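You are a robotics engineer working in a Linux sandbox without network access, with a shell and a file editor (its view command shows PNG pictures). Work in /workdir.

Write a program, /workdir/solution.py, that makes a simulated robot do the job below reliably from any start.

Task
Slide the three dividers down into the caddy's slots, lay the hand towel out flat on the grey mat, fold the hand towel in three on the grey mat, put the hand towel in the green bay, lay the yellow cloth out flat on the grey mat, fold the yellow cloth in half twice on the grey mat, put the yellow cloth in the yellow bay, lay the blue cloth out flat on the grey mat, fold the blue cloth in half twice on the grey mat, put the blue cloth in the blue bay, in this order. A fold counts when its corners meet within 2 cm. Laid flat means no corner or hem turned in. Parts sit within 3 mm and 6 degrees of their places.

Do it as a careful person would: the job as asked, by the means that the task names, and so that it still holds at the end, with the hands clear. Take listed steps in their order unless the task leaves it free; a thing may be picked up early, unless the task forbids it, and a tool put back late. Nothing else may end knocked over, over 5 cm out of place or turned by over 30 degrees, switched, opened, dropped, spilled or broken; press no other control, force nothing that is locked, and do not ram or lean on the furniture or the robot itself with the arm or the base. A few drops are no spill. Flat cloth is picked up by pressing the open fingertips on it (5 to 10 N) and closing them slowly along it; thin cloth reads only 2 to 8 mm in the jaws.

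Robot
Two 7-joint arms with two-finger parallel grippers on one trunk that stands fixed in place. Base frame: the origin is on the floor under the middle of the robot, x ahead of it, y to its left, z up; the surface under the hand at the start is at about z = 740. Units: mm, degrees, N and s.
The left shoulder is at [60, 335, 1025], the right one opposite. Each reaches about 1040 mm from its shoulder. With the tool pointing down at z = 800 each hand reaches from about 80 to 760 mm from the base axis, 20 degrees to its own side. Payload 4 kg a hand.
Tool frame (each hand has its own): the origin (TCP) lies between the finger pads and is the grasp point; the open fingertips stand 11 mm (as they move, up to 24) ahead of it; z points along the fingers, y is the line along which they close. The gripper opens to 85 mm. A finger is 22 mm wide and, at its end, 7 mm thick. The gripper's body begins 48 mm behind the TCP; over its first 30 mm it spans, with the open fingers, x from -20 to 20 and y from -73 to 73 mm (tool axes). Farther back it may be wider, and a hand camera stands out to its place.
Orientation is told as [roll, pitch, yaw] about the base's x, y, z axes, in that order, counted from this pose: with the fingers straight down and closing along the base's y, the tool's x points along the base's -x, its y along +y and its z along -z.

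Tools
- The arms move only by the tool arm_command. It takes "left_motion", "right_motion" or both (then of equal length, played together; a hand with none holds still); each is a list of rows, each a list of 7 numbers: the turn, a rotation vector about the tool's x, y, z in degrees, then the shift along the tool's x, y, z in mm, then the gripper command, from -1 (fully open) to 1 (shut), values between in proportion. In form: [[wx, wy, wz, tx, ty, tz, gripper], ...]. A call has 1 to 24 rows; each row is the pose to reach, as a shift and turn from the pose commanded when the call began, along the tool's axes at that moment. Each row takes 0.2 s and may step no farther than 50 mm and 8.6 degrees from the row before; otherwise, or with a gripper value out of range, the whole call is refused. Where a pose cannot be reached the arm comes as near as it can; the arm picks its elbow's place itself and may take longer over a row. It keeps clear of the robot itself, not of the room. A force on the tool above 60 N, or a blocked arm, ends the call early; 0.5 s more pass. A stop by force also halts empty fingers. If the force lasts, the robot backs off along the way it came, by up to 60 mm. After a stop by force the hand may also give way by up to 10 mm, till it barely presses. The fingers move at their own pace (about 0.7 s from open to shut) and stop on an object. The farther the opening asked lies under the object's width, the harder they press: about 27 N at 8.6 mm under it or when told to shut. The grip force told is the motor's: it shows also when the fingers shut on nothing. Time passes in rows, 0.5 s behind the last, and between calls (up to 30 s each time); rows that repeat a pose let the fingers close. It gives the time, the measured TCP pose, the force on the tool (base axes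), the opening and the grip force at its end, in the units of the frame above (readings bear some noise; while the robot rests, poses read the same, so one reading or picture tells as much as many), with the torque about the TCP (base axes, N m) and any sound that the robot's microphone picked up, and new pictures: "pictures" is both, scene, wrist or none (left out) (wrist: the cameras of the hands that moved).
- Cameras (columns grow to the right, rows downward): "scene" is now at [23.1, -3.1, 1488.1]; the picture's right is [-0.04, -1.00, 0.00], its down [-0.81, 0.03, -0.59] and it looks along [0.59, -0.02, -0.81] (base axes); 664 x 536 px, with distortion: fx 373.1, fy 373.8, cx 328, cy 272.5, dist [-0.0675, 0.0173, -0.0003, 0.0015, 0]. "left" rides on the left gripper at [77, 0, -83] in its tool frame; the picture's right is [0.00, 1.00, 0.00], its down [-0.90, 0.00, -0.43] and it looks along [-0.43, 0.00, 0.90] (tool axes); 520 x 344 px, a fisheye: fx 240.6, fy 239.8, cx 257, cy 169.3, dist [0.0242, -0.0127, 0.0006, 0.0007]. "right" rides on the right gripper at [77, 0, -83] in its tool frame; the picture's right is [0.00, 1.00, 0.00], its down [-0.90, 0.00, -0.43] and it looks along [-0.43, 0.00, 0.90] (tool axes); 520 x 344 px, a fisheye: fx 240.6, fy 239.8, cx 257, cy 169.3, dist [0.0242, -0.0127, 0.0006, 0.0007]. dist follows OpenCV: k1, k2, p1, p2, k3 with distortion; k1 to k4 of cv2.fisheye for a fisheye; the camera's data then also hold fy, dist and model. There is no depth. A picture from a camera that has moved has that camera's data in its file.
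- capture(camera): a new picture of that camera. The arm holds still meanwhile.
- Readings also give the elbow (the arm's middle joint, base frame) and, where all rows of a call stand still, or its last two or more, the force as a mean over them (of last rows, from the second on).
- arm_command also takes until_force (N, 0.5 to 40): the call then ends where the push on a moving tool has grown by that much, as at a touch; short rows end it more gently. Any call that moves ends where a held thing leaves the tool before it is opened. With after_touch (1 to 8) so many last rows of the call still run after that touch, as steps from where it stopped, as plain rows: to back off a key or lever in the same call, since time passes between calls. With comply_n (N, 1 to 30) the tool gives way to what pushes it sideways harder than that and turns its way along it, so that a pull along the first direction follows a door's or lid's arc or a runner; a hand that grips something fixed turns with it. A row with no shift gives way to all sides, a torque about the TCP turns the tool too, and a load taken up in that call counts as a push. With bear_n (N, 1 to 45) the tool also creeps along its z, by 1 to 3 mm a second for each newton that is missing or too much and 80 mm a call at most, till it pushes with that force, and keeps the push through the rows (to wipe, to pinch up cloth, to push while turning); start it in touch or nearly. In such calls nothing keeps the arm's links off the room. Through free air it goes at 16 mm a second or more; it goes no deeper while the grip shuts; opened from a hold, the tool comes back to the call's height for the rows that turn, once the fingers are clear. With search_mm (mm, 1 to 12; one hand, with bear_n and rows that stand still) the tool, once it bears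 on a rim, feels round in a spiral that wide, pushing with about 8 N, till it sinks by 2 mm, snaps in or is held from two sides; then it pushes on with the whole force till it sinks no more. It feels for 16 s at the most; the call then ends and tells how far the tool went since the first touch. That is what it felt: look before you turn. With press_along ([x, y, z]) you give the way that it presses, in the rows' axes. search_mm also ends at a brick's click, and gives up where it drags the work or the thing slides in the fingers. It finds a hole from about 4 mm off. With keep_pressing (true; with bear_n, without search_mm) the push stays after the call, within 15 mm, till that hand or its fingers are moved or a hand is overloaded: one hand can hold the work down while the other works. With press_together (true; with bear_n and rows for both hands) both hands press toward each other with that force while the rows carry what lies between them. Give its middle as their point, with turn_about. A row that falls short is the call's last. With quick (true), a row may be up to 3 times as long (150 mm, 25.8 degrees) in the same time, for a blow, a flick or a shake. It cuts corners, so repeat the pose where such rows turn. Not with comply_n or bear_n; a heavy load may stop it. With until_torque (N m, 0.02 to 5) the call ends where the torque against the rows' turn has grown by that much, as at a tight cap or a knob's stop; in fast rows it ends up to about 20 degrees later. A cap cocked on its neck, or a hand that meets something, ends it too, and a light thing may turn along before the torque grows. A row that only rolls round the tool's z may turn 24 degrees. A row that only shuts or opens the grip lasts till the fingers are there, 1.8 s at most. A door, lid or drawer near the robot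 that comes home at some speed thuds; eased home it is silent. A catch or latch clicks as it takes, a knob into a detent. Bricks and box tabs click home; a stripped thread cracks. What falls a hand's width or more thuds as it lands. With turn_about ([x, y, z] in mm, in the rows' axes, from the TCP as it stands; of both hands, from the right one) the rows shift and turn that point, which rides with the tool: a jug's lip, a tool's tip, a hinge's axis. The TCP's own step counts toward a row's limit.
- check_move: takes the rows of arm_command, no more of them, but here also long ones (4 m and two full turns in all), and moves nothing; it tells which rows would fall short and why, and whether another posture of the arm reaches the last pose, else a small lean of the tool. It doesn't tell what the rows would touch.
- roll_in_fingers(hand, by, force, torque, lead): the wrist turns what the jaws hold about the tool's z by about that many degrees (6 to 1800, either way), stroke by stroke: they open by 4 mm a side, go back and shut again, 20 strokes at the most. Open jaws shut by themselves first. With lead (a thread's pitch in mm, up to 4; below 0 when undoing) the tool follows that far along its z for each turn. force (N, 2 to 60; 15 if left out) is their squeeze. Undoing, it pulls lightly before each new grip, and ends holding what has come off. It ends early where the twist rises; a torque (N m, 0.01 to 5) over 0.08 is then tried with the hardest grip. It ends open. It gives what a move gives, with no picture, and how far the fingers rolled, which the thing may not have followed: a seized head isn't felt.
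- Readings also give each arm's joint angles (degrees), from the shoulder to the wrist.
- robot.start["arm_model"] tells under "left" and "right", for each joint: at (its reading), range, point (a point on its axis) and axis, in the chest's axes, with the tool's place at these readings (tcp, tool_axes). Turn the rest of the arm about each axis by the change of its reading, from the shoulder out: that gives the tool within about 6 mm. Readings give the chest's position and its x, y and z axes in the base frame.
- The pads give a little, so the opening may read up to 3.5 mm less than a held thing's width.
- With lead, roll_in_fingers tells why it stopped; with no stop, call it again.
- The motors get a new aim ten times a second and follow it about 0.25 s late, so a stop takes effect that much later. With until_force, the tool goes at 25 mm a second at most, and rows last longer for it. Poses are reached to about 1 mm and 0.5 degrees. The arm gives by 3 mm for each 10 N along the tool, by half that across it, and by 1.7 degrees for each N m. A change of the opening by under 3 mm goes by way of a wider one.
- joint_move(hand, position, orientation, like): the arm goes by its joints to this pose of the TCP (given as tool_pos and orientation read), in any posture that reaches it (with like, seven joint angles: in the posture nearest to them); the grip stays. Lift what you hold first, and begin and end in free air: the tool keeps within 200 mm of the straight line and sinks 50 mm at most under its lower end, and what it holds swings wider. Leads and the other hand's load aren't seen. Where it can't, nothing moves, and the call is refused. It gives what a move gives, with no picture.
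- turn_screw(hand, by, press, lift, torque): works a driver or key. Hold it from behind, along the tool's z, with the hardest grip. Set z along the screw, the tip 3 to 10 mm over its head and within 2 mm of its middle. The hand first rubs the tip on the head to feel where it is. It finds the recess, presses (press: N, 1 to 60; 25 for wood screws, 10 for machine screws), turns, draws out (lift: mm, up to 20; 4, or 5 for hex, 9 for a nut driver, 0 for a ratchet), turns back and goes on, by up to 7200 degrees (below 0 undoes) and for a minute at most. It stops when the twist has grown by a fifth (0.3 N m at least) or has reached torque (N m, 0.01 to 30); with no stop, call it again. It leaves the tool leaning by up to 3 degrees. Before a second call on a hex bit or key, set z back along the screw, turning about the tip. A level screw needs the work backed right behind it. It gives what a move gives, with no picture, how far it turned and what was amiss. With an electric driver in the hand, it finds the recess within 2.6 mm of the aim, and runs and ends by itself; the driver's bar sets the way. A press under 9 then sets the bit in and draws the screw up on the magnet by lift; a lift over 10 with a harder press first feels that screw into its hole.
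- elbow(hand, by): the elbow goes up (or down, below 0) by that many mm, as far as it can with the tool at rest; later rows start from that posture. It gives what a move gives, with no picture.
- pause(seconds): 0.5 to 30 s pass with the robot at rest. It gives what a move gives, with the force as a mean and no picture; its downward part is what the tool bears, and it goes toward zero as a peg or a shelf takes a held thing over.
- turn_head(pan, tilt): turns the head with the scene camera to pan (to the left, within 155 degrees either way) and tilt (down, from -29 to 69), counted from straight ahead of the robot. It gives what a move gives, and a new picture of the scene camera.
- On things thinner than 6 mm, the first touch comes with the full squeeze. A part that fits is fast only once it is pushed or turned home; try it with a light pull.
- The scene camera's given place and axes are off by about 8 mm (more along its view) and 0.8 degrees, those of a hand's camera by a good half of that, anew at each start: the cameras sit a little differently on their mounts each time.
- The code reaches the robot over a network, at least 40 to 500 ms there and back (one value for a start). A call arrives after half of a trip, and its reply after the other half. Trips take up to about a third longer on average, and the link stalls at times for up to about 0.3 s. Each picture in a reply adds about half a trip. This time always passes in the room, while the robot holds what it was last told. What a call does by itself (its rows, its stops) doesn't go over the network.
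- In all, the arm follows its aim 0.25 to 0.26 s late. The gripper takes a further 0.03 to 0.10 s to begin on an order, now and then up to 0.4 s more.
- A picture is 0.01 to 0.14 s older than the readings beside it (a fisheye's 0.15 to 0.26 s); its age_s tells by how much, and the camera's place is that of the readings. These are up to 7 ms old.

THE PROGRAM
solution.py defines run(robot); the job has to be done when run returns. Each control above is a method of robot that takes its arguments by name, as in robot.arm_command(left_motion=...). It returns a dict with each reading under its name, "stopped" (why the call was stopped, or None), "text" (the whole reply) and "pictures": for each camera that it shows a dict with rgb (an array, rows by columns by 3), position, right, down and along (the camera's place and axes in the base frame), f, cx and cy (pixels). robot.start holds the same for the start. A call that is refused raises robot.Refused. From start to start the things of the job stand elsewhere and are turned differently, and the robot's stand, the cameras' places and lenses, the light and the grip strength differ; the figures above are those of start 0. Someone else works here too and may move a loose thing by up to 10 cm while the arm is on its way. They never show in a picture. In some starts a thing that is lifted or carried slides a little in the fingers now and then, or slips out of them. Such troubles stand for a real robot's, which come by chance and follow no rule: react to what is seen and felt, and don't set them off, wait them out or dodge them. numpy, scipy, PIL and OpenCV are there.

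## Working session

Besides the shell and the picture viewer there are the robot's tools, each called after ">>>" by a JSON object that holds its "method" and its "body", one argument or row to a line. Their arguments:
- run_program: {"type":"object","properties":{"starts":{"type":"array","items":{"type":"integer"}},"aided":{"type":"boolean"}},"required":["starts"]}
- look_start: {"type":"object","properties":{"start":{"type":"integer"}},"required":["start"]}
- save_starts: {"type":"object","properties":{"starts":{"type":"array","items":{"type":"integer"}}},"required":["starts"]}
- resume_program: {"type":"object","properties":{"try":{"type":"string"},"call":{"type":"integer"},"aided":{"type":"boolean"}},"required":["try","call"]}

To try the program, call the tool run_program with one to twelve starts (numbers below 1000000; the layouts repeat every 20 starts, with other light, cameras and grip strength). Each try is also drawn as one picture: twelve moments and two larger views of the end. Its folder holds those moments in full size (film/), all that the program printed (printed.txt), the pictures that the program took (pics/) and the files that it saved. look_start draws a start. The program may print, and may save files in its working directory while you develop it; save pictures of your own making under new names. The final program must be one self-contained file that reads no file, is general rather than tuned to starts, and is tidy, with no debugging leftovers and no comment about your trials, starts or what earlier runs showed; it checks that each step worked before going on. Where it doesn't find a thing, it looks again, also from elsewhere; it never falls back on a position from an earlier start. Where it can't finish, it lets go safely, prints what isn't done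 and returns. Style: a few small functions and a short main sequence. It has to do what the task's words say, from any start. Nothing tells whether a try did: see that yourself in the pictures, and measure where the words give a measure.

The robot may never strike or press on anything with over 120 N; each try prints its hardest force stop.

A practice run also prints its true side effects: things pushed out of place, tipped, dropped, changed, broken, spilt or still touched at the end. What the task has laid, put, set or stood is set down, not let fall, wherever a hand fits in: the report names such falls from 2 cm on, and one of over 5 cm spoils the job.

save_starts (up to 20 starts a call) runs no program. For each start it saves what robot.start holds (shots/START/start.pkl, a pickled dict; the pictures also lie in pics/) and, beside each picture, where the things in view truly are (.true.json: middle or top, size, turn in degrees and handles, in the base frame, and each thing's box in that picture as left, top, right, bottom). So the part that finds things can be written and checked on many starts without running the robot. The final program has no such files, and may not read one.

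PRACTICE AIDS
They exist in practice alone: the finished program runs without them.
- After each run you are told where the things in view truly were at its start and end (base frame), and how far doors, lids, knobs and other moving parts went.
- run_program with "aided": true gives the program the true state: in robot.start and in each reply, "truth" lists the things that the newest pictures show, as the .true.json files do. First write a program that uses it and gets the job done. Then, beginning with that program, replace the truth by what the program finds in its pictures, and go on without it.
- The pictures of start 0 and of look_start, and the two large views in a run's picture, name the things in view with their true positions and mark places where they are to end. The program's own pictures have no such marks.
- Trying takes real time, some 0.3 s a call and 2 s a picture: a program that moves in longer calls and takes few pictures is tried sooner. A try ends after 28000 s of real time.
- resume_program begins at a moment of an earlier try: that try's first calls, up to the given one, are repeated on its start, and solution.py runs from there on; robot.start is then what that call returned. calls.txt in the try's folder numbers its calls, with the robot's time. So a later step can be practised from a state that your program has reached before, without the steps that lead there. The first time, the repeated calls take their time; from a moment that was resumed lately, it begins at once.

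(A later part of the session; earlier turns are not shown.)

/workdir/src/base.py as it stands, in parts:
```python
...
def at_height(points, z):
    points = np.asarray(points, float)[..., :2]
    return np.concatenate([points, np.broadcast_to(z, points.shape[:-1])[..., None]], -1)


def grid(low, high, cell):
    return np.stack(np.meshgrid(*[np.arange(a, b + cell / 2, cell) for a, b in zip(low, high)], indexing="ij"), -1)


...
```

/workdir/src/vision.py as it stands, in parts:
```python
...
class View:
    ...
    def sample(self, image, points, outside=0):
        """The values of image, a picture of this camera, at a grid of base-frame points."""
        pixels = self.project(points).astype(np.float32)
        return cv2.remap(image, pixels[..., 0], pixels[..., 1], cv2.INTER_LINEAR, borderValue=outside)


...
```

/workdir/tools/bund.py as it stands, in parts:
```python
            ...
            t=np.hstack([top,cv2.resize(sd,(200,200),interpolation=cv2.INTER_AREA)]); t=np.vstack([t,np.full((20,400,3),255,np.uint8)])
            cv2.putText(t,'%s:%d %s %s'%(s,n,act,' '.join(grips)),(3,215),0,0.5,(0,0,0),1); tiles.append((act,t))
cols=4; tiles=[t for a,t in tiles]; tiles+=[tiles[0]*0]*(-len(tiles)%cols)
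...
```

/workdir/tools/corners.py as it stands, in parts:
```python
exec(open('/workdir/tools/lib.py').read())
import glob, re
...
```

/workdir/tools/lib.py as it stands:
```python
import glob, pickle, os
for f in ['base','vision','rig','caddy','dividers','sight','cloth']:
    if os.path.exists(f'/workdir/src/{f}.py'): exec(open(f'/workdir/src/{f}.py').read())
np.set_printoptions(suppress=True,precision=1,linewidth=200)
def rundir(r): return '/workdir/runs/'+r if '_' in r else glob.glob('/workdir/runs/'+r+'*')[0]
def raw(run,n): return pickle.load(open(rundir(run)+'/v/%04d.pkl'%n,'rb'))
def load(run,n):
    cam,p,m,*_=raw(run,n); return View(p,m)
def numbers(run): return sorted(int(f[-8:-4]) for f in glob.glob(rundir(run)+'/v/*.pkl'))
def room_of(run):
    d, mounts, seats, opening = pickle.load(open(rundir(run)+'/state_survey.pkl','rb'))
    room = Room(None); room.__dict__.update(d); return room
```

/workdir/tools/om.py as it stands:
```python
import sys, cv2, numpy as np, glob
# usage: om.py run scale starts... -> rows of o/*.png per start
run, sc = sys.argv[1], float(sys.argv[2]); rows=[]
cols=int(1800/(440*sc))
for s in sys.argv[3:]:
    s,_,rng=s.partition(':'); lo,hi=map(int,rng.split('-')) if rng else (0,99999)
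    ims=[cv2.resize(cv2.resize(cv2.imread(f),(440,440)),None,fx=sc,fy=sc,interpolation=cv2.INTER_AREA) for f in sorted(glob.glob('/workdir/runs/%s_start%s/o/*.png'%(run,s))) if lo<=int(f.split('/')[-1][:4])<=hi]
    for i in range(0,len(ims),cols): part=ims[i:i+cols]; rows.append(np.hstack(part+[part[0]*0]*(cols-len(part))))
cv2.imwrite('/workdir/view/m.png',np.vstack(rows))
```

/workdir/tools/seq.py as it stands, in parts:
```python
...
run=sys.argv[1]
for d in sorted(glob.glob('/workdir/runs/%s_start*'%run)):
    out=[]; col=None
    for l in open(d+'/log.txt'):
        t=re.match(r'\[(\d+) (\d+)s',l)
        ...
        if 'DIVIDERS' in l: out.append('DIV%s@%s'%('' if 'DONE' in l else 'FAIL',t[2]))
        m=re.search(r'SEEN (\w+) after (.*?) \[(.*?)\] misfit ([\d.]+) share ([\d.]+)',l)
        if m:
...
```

View /workdir/view/m.png

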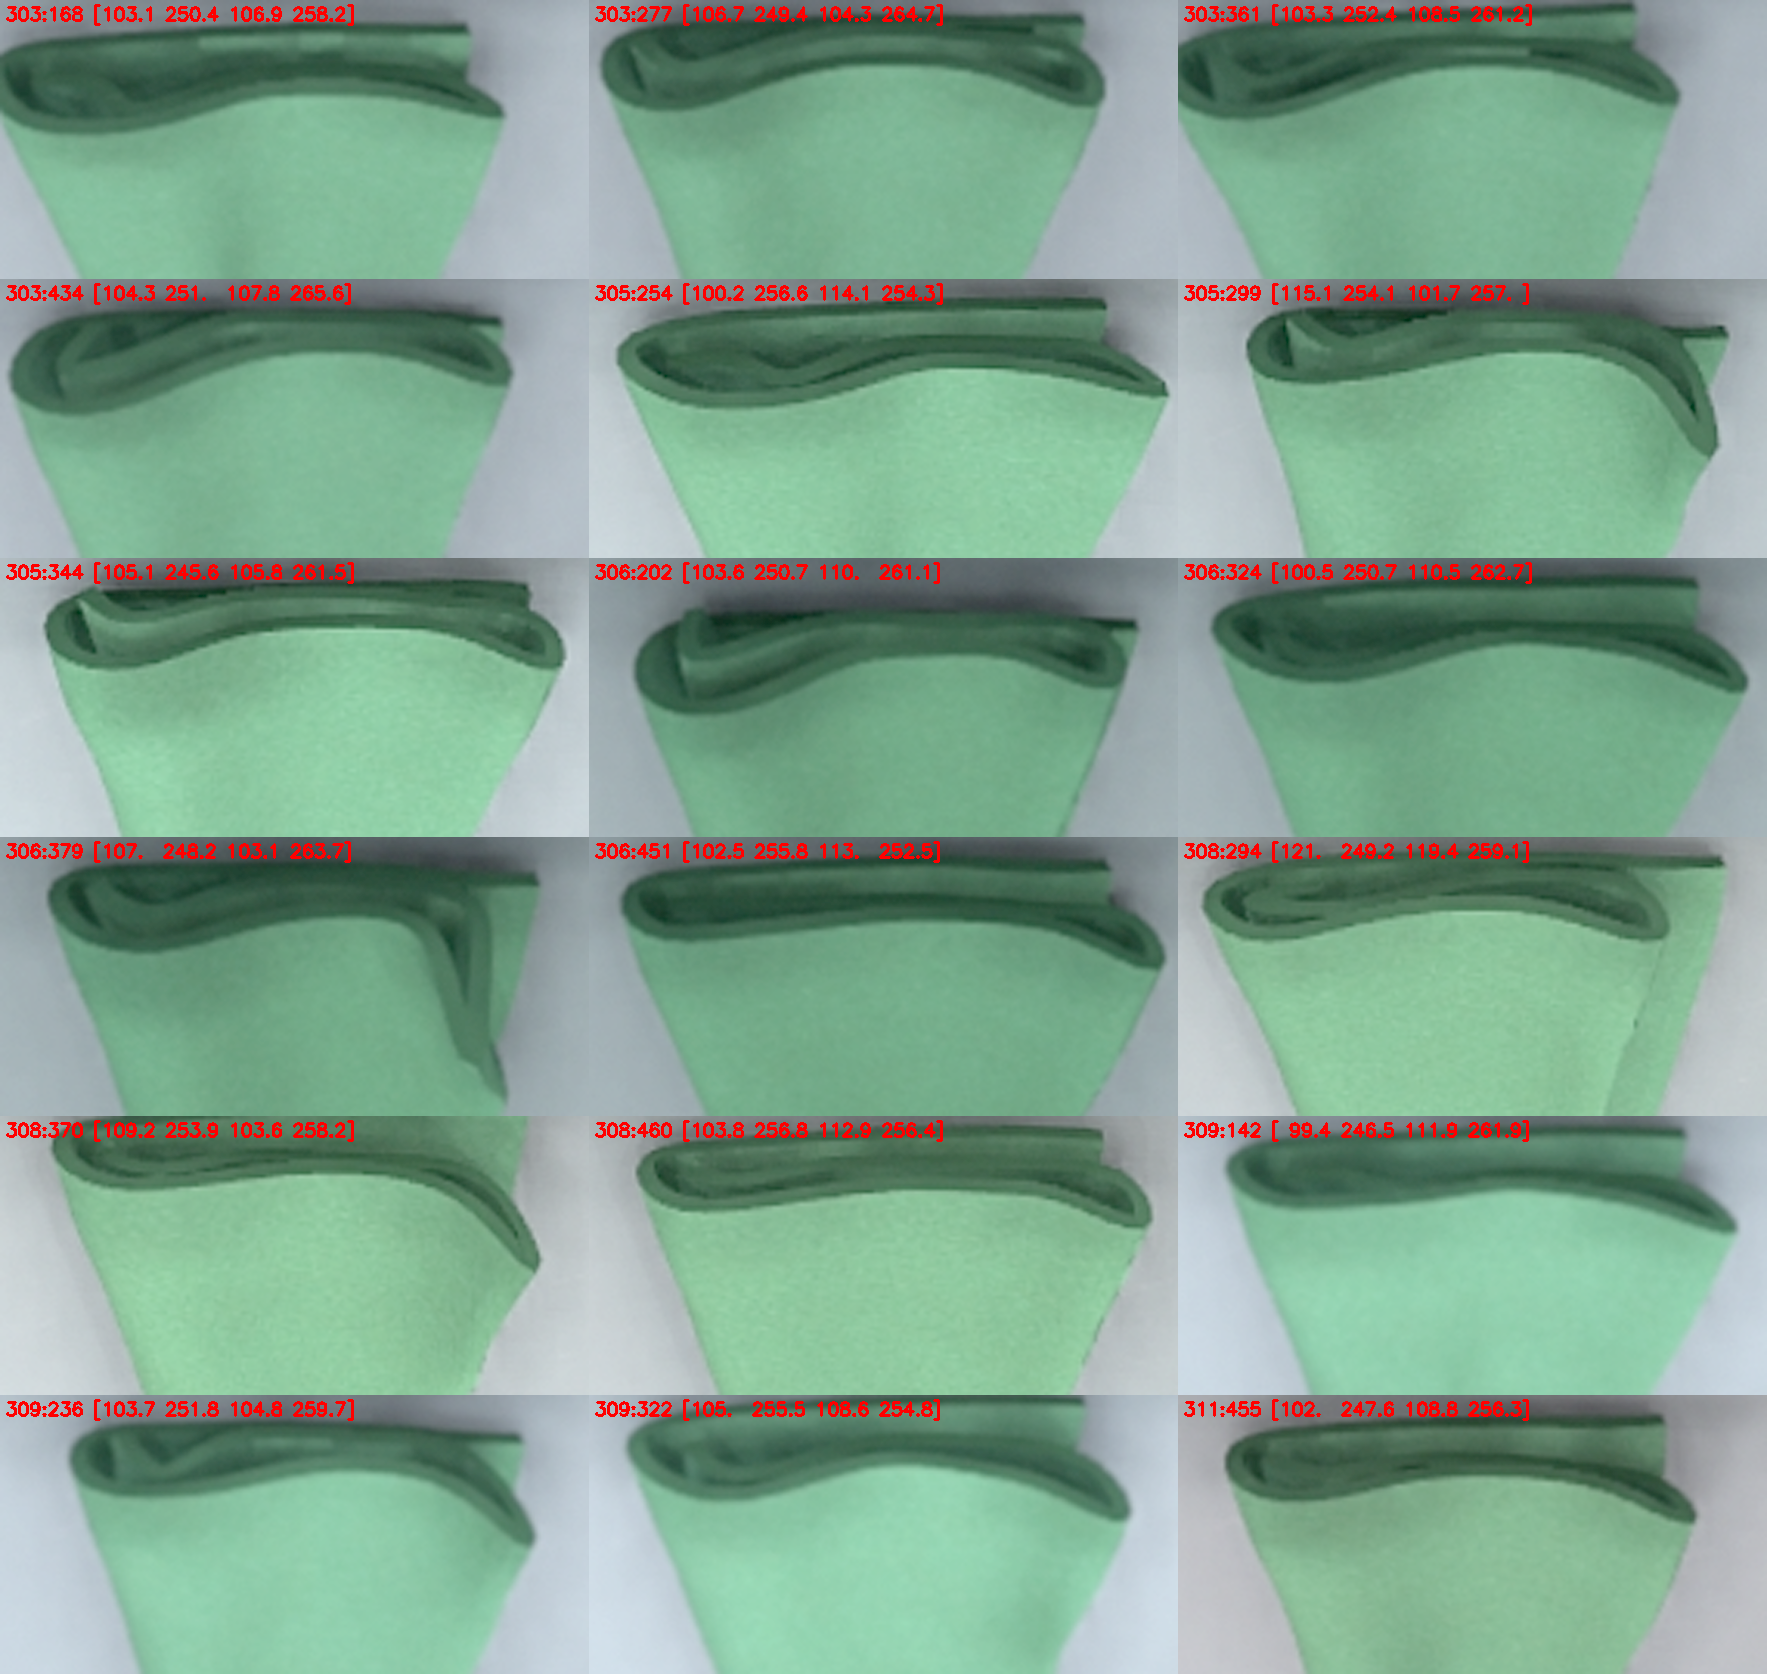

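```bash
cd /workdir && python3 - <<'E'
import pickle,cv2,numpy as np,re,glob
exec(open('tools/lib.py').read())
rows=[]
for d in sorted(glob.glob('/workdir/runs/017_start3*')):
    for l in open(d+'/log.txt'):
        if 'after F2' in l:
            n=int(l[1:].split()[0]); ns=numbers(d.split('/')[-1]); ks=[m for m in ns if m>n][:2]
            mid=np.array([float(x) for x in re.search(r'at \[(.*)\]',l)[1].split()])
            v=load(d.split('/')[-1],ks[0]); pts=grid(mid-90,mid+90,180/439)
            a=np.ascontiguousarray(v.sample(v.rgb,at_height(pts,753))[::-1,::-1,::-1])
            b=cv2.resize(raw(d.split('/')[-1],ks[1])[1]['rgb'][30:250,150:370,::-1],(440,440),interpolation=cv2.INTER_CUBIC)
            cv2.putText(a,'%s:%d %s'%(d[-3:],n,re.search(r'F2 (.*?\])',l)[1]),(5,20),0,0.55,(0,0,255),2); rows+=[a,b]
rows+=[rows[0]*0]*(-len(rows)%4)
cv2.imwrite('/workdir/view/m.png',np.vstack([np.hstack(rows[i:i+4]) for i in range(0,len(rows),4)]))
E
```

```text
Traceback (most recent call last):
  File "<stdin>", line 11, in <module>
IndexError: list index out of range
```

View /workdir/view/m.png

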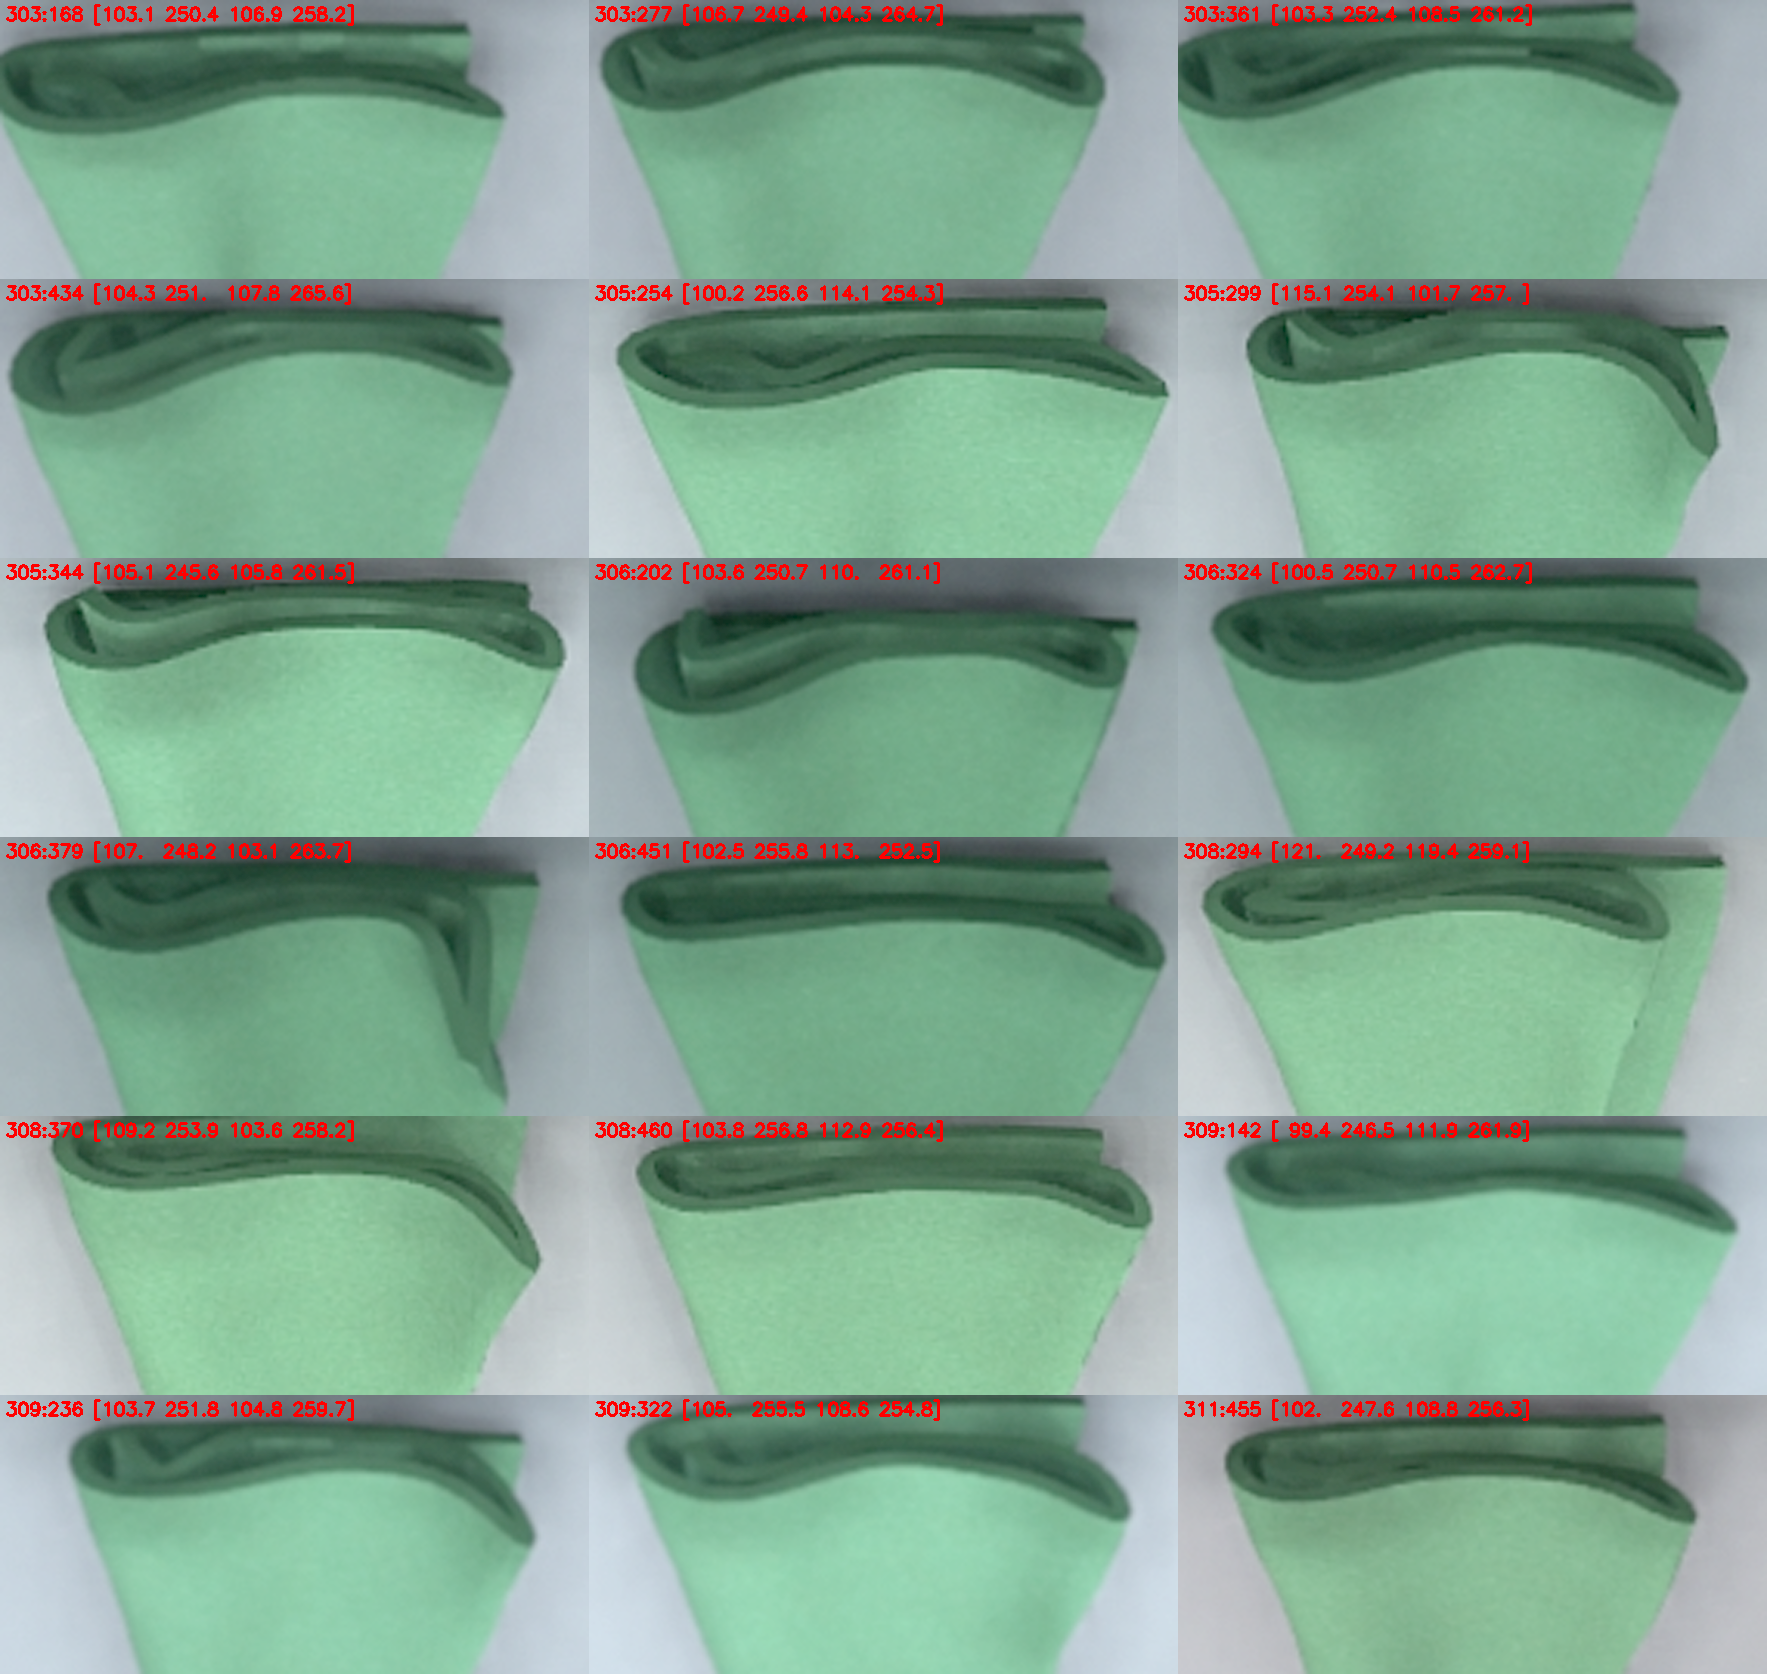

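```bash
cd /workdir && cat > tools/f2.py <<'E'
import pickle,cv2,numpy as np,re,glob,sys
exec(open('/workdir/tools/lib.py').read())
rows=[]; S=360
for d in sorted(glob.glob('/workdir/runs/%s_start*'%sys.argv[1])):
    for l in open(d+'/log.txt'):
        if 'after F2' in l and float(re.search(r'share ([\d.]+)',l)[1])<0.28:
            n=int(l[1:].split()[0]); ns=numbers(d.split('/')[-1]); ks=[m for m in ns if m>n][:2]
            if len(ks)<2: continue
            mid=np.array([float(x) for x in re.search(r'at \[(.*)\]',l)[1].split()])
            v=load(d.split('/')[-1],ks[0]); pts=grid(mid-90,mid+90,180/(S-1))
            a=np.ascontiguousarray(v.sample(v.rgb,at_height(pts,753))[::-1,::-1,::-1])
            b=cv2.resize(raw(d.split('/')[-1],ks[1])[1]['rgb'][30:250,150:370,::-1],(S,S),interpolation=cv2.INTER_CUBIC)
            cv2.putText(a,'%s:%d %s'%(d[-3:],n,re.search(r'F2 (.*?\])',l)[1]),(5,20),0,0.45,(0,0,255),1); rows+=[a,b]
rows+=[rows[0]*0]*(-len(rows)%4)
cv2.imwrite('/workdir/view/m.png',np.vstack([np.hstack(rows[i:i+4]) for i in range(0,len(rows),4)]))
E
python3 tools/f2.py 017 && echo ok
```

```text
ok
```

View /workdir/view/m.png

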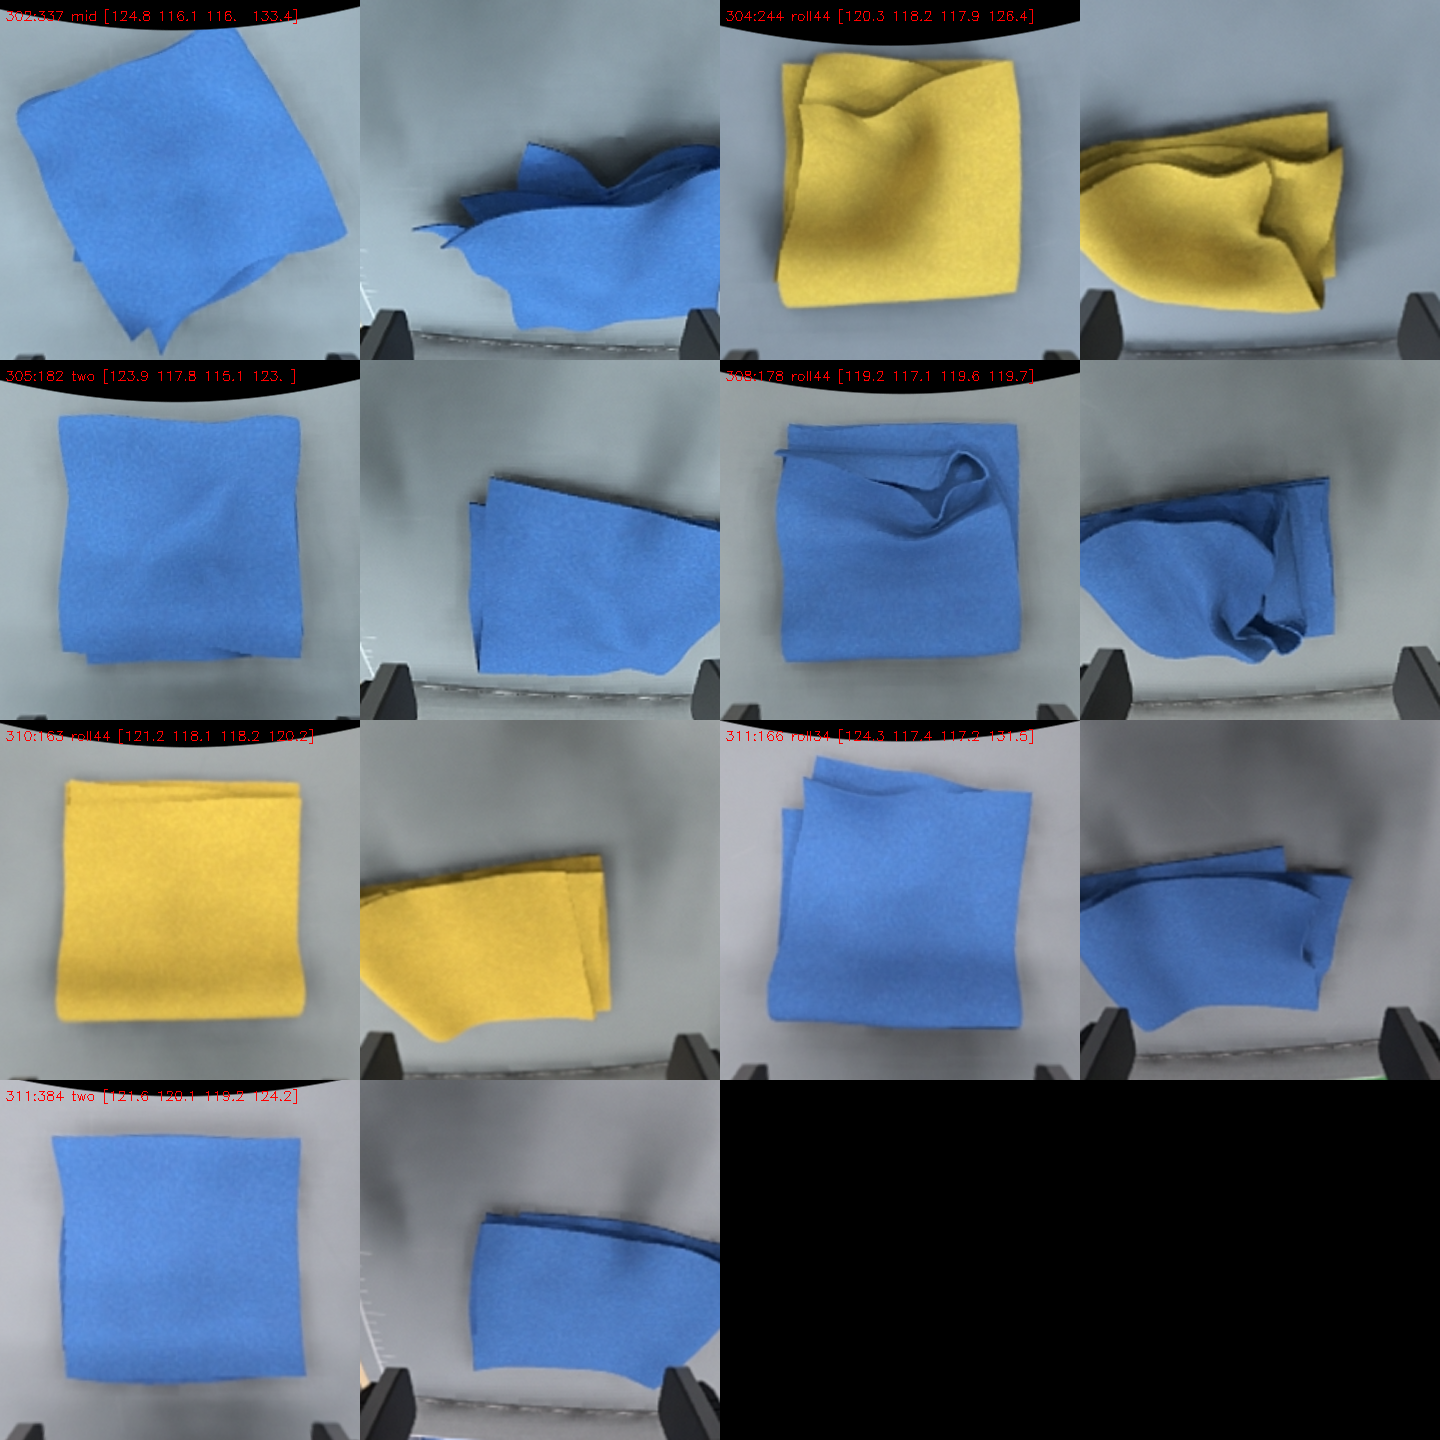

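```bash
cd /workdir && cat > tools/bays.py <<'E'
import pickle,cv2,numpy as np,re,glob,sys
ims=[]; S=int(sys.argv[2]); C=1800//S
for d in sorted(glob.glob('/workdir/runs/%s_start*'%sys.argv[1])):
    have=sorted(int(f[-8:-4]) for f in glob.glob(d+'/o/*.png'))
    for l in open(d+'/log.txt'):
        if 'STOWED' in l and (len(sys.argv)<4 or re.search(sys.argv[3],l)):
            n=int(l[1:].split()[0]); ks=[m for m in have if m>n][1:2]
            ims+=[cv2.resize(cv2.imread(d+'/o/%04d.png'%k),(S,S),interpolation=cv2.INTER_AREA) for k in ks]
ims+=[ims[0]*0]*(-len(ims)%C)
cv2.imwrite('/workdir/view/m.png',np.vstack([np.hstack(ims[i:i+C]) for i in range(0,len(ims),C)]))
E
python3 tools/bays.py 017 440 && grep -h "PINCH S" runs/017*/log.txt | cut -c1-160
```

```text
[259 791s r1451] PINCH S lean flip {'right': ([456.0, 201.0, 4.0, -87.0], 15.0)}
[196 601s r1170] PINCH S brush flip {'right': ([405.0, 151.0, -4.0, -91.0], 5.5)}
[460 1331s r2756] PINCH S towel {'right': ([330.0, 187.0, 4.0, -95.0], 13.1), 'left': ([493.0, 192.0, 4.0, 87.0], 6.0)}
[192 514s r1001] PINCH S brush nat {'right': ([456.0, 185.0, 4.0, -89.0], 3.6)}
[468 1270s r2531] PINCH S towel {'right': ([324.0, 203.0, 4.0, -92.0], 13.2), 'left': ([488.0, 207.0, 4.0, 88.0], 16.3)}
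[331 957s r2089] PINCH S towel {'right': ([337.0, 177.0, 4.0, -93.0], 6.8), 'left': ([499.0, 183.0, 4.0, 88.0], 14.4)}
[177 540s r989] PINCH S brush nat {'right': ([459.0, 185.0, -4.0, -269.0], 4.2)}
[398 1069s r2059] PINCH S lean nat {'right': ([400.0, 156.0, -4.0, -91.0], 3.6)}
```

View /workdir/view/m.png

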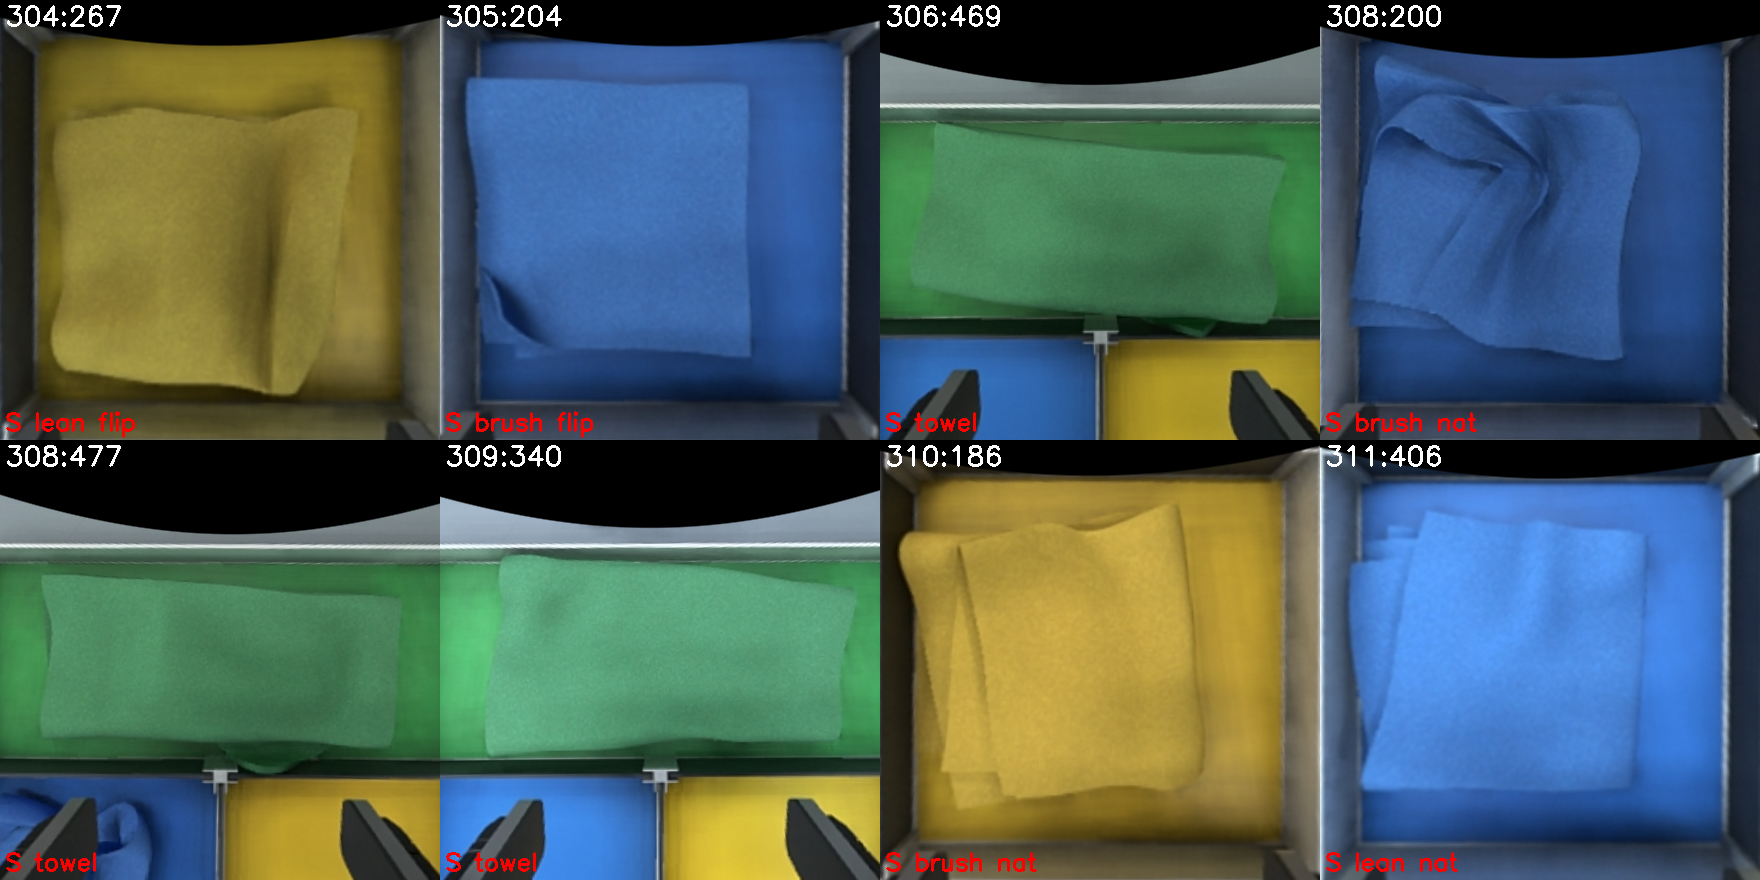

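```bash
cd /workdir && python3 tools/om.py 017 0.5 301 302
```

```text
(no output)
```

View /workdir/view/m.png

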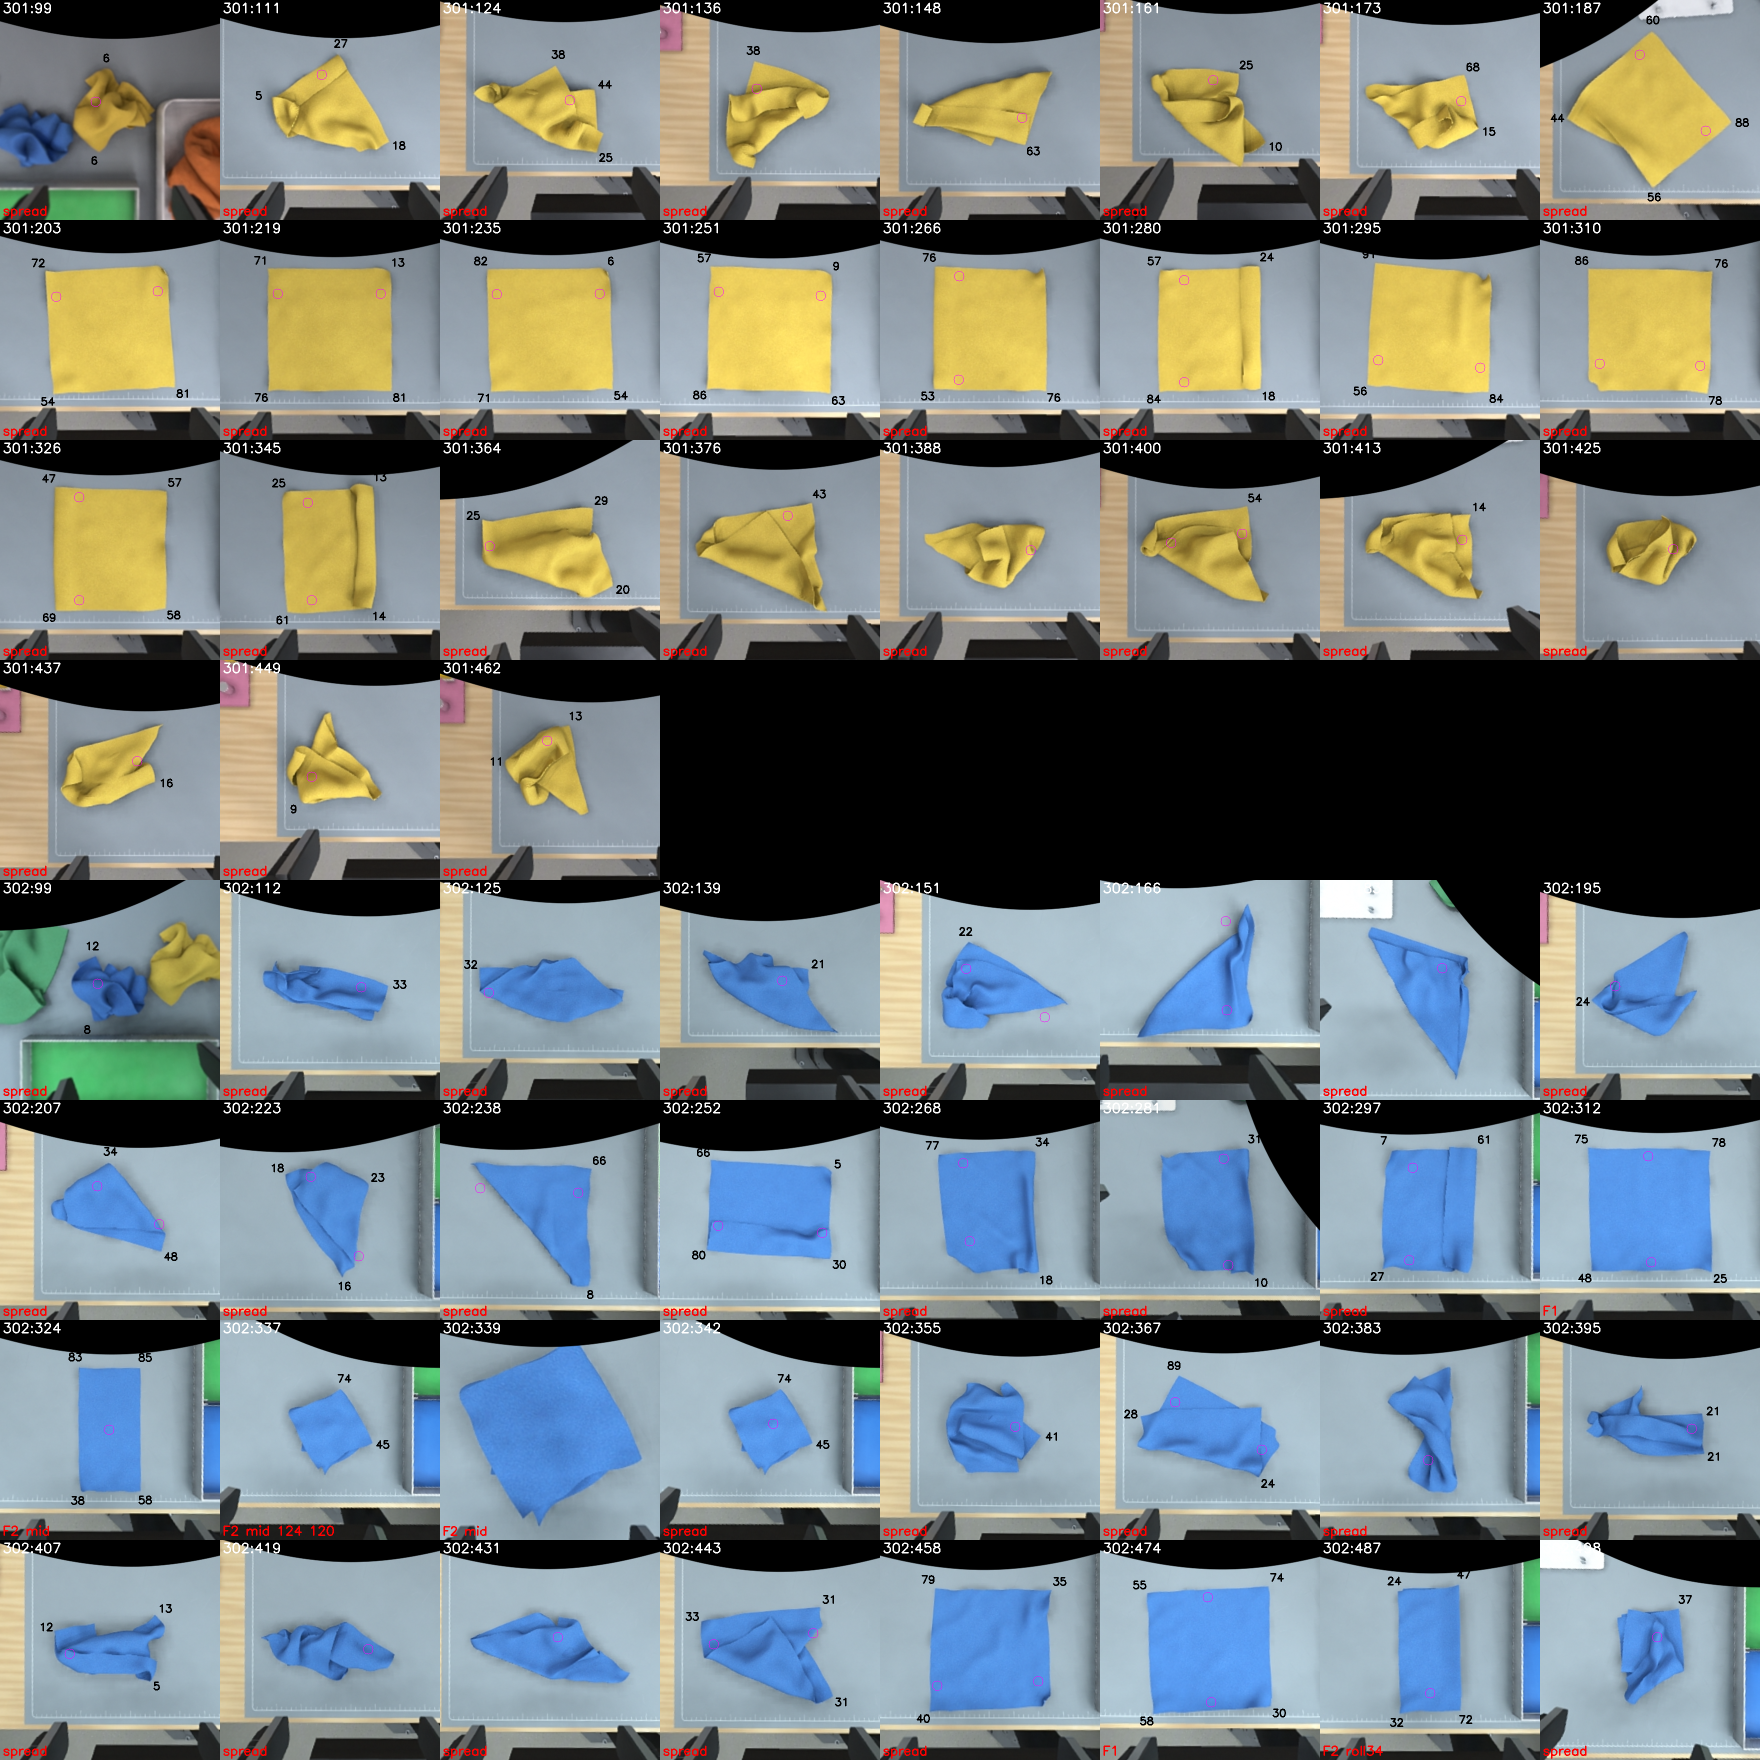

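```bash
cd /workdir && python3 tools/om.py 017 0.45 306 308:210-470 312:230-400 305:340-440 303:180-262
```

```text
(no output)
```

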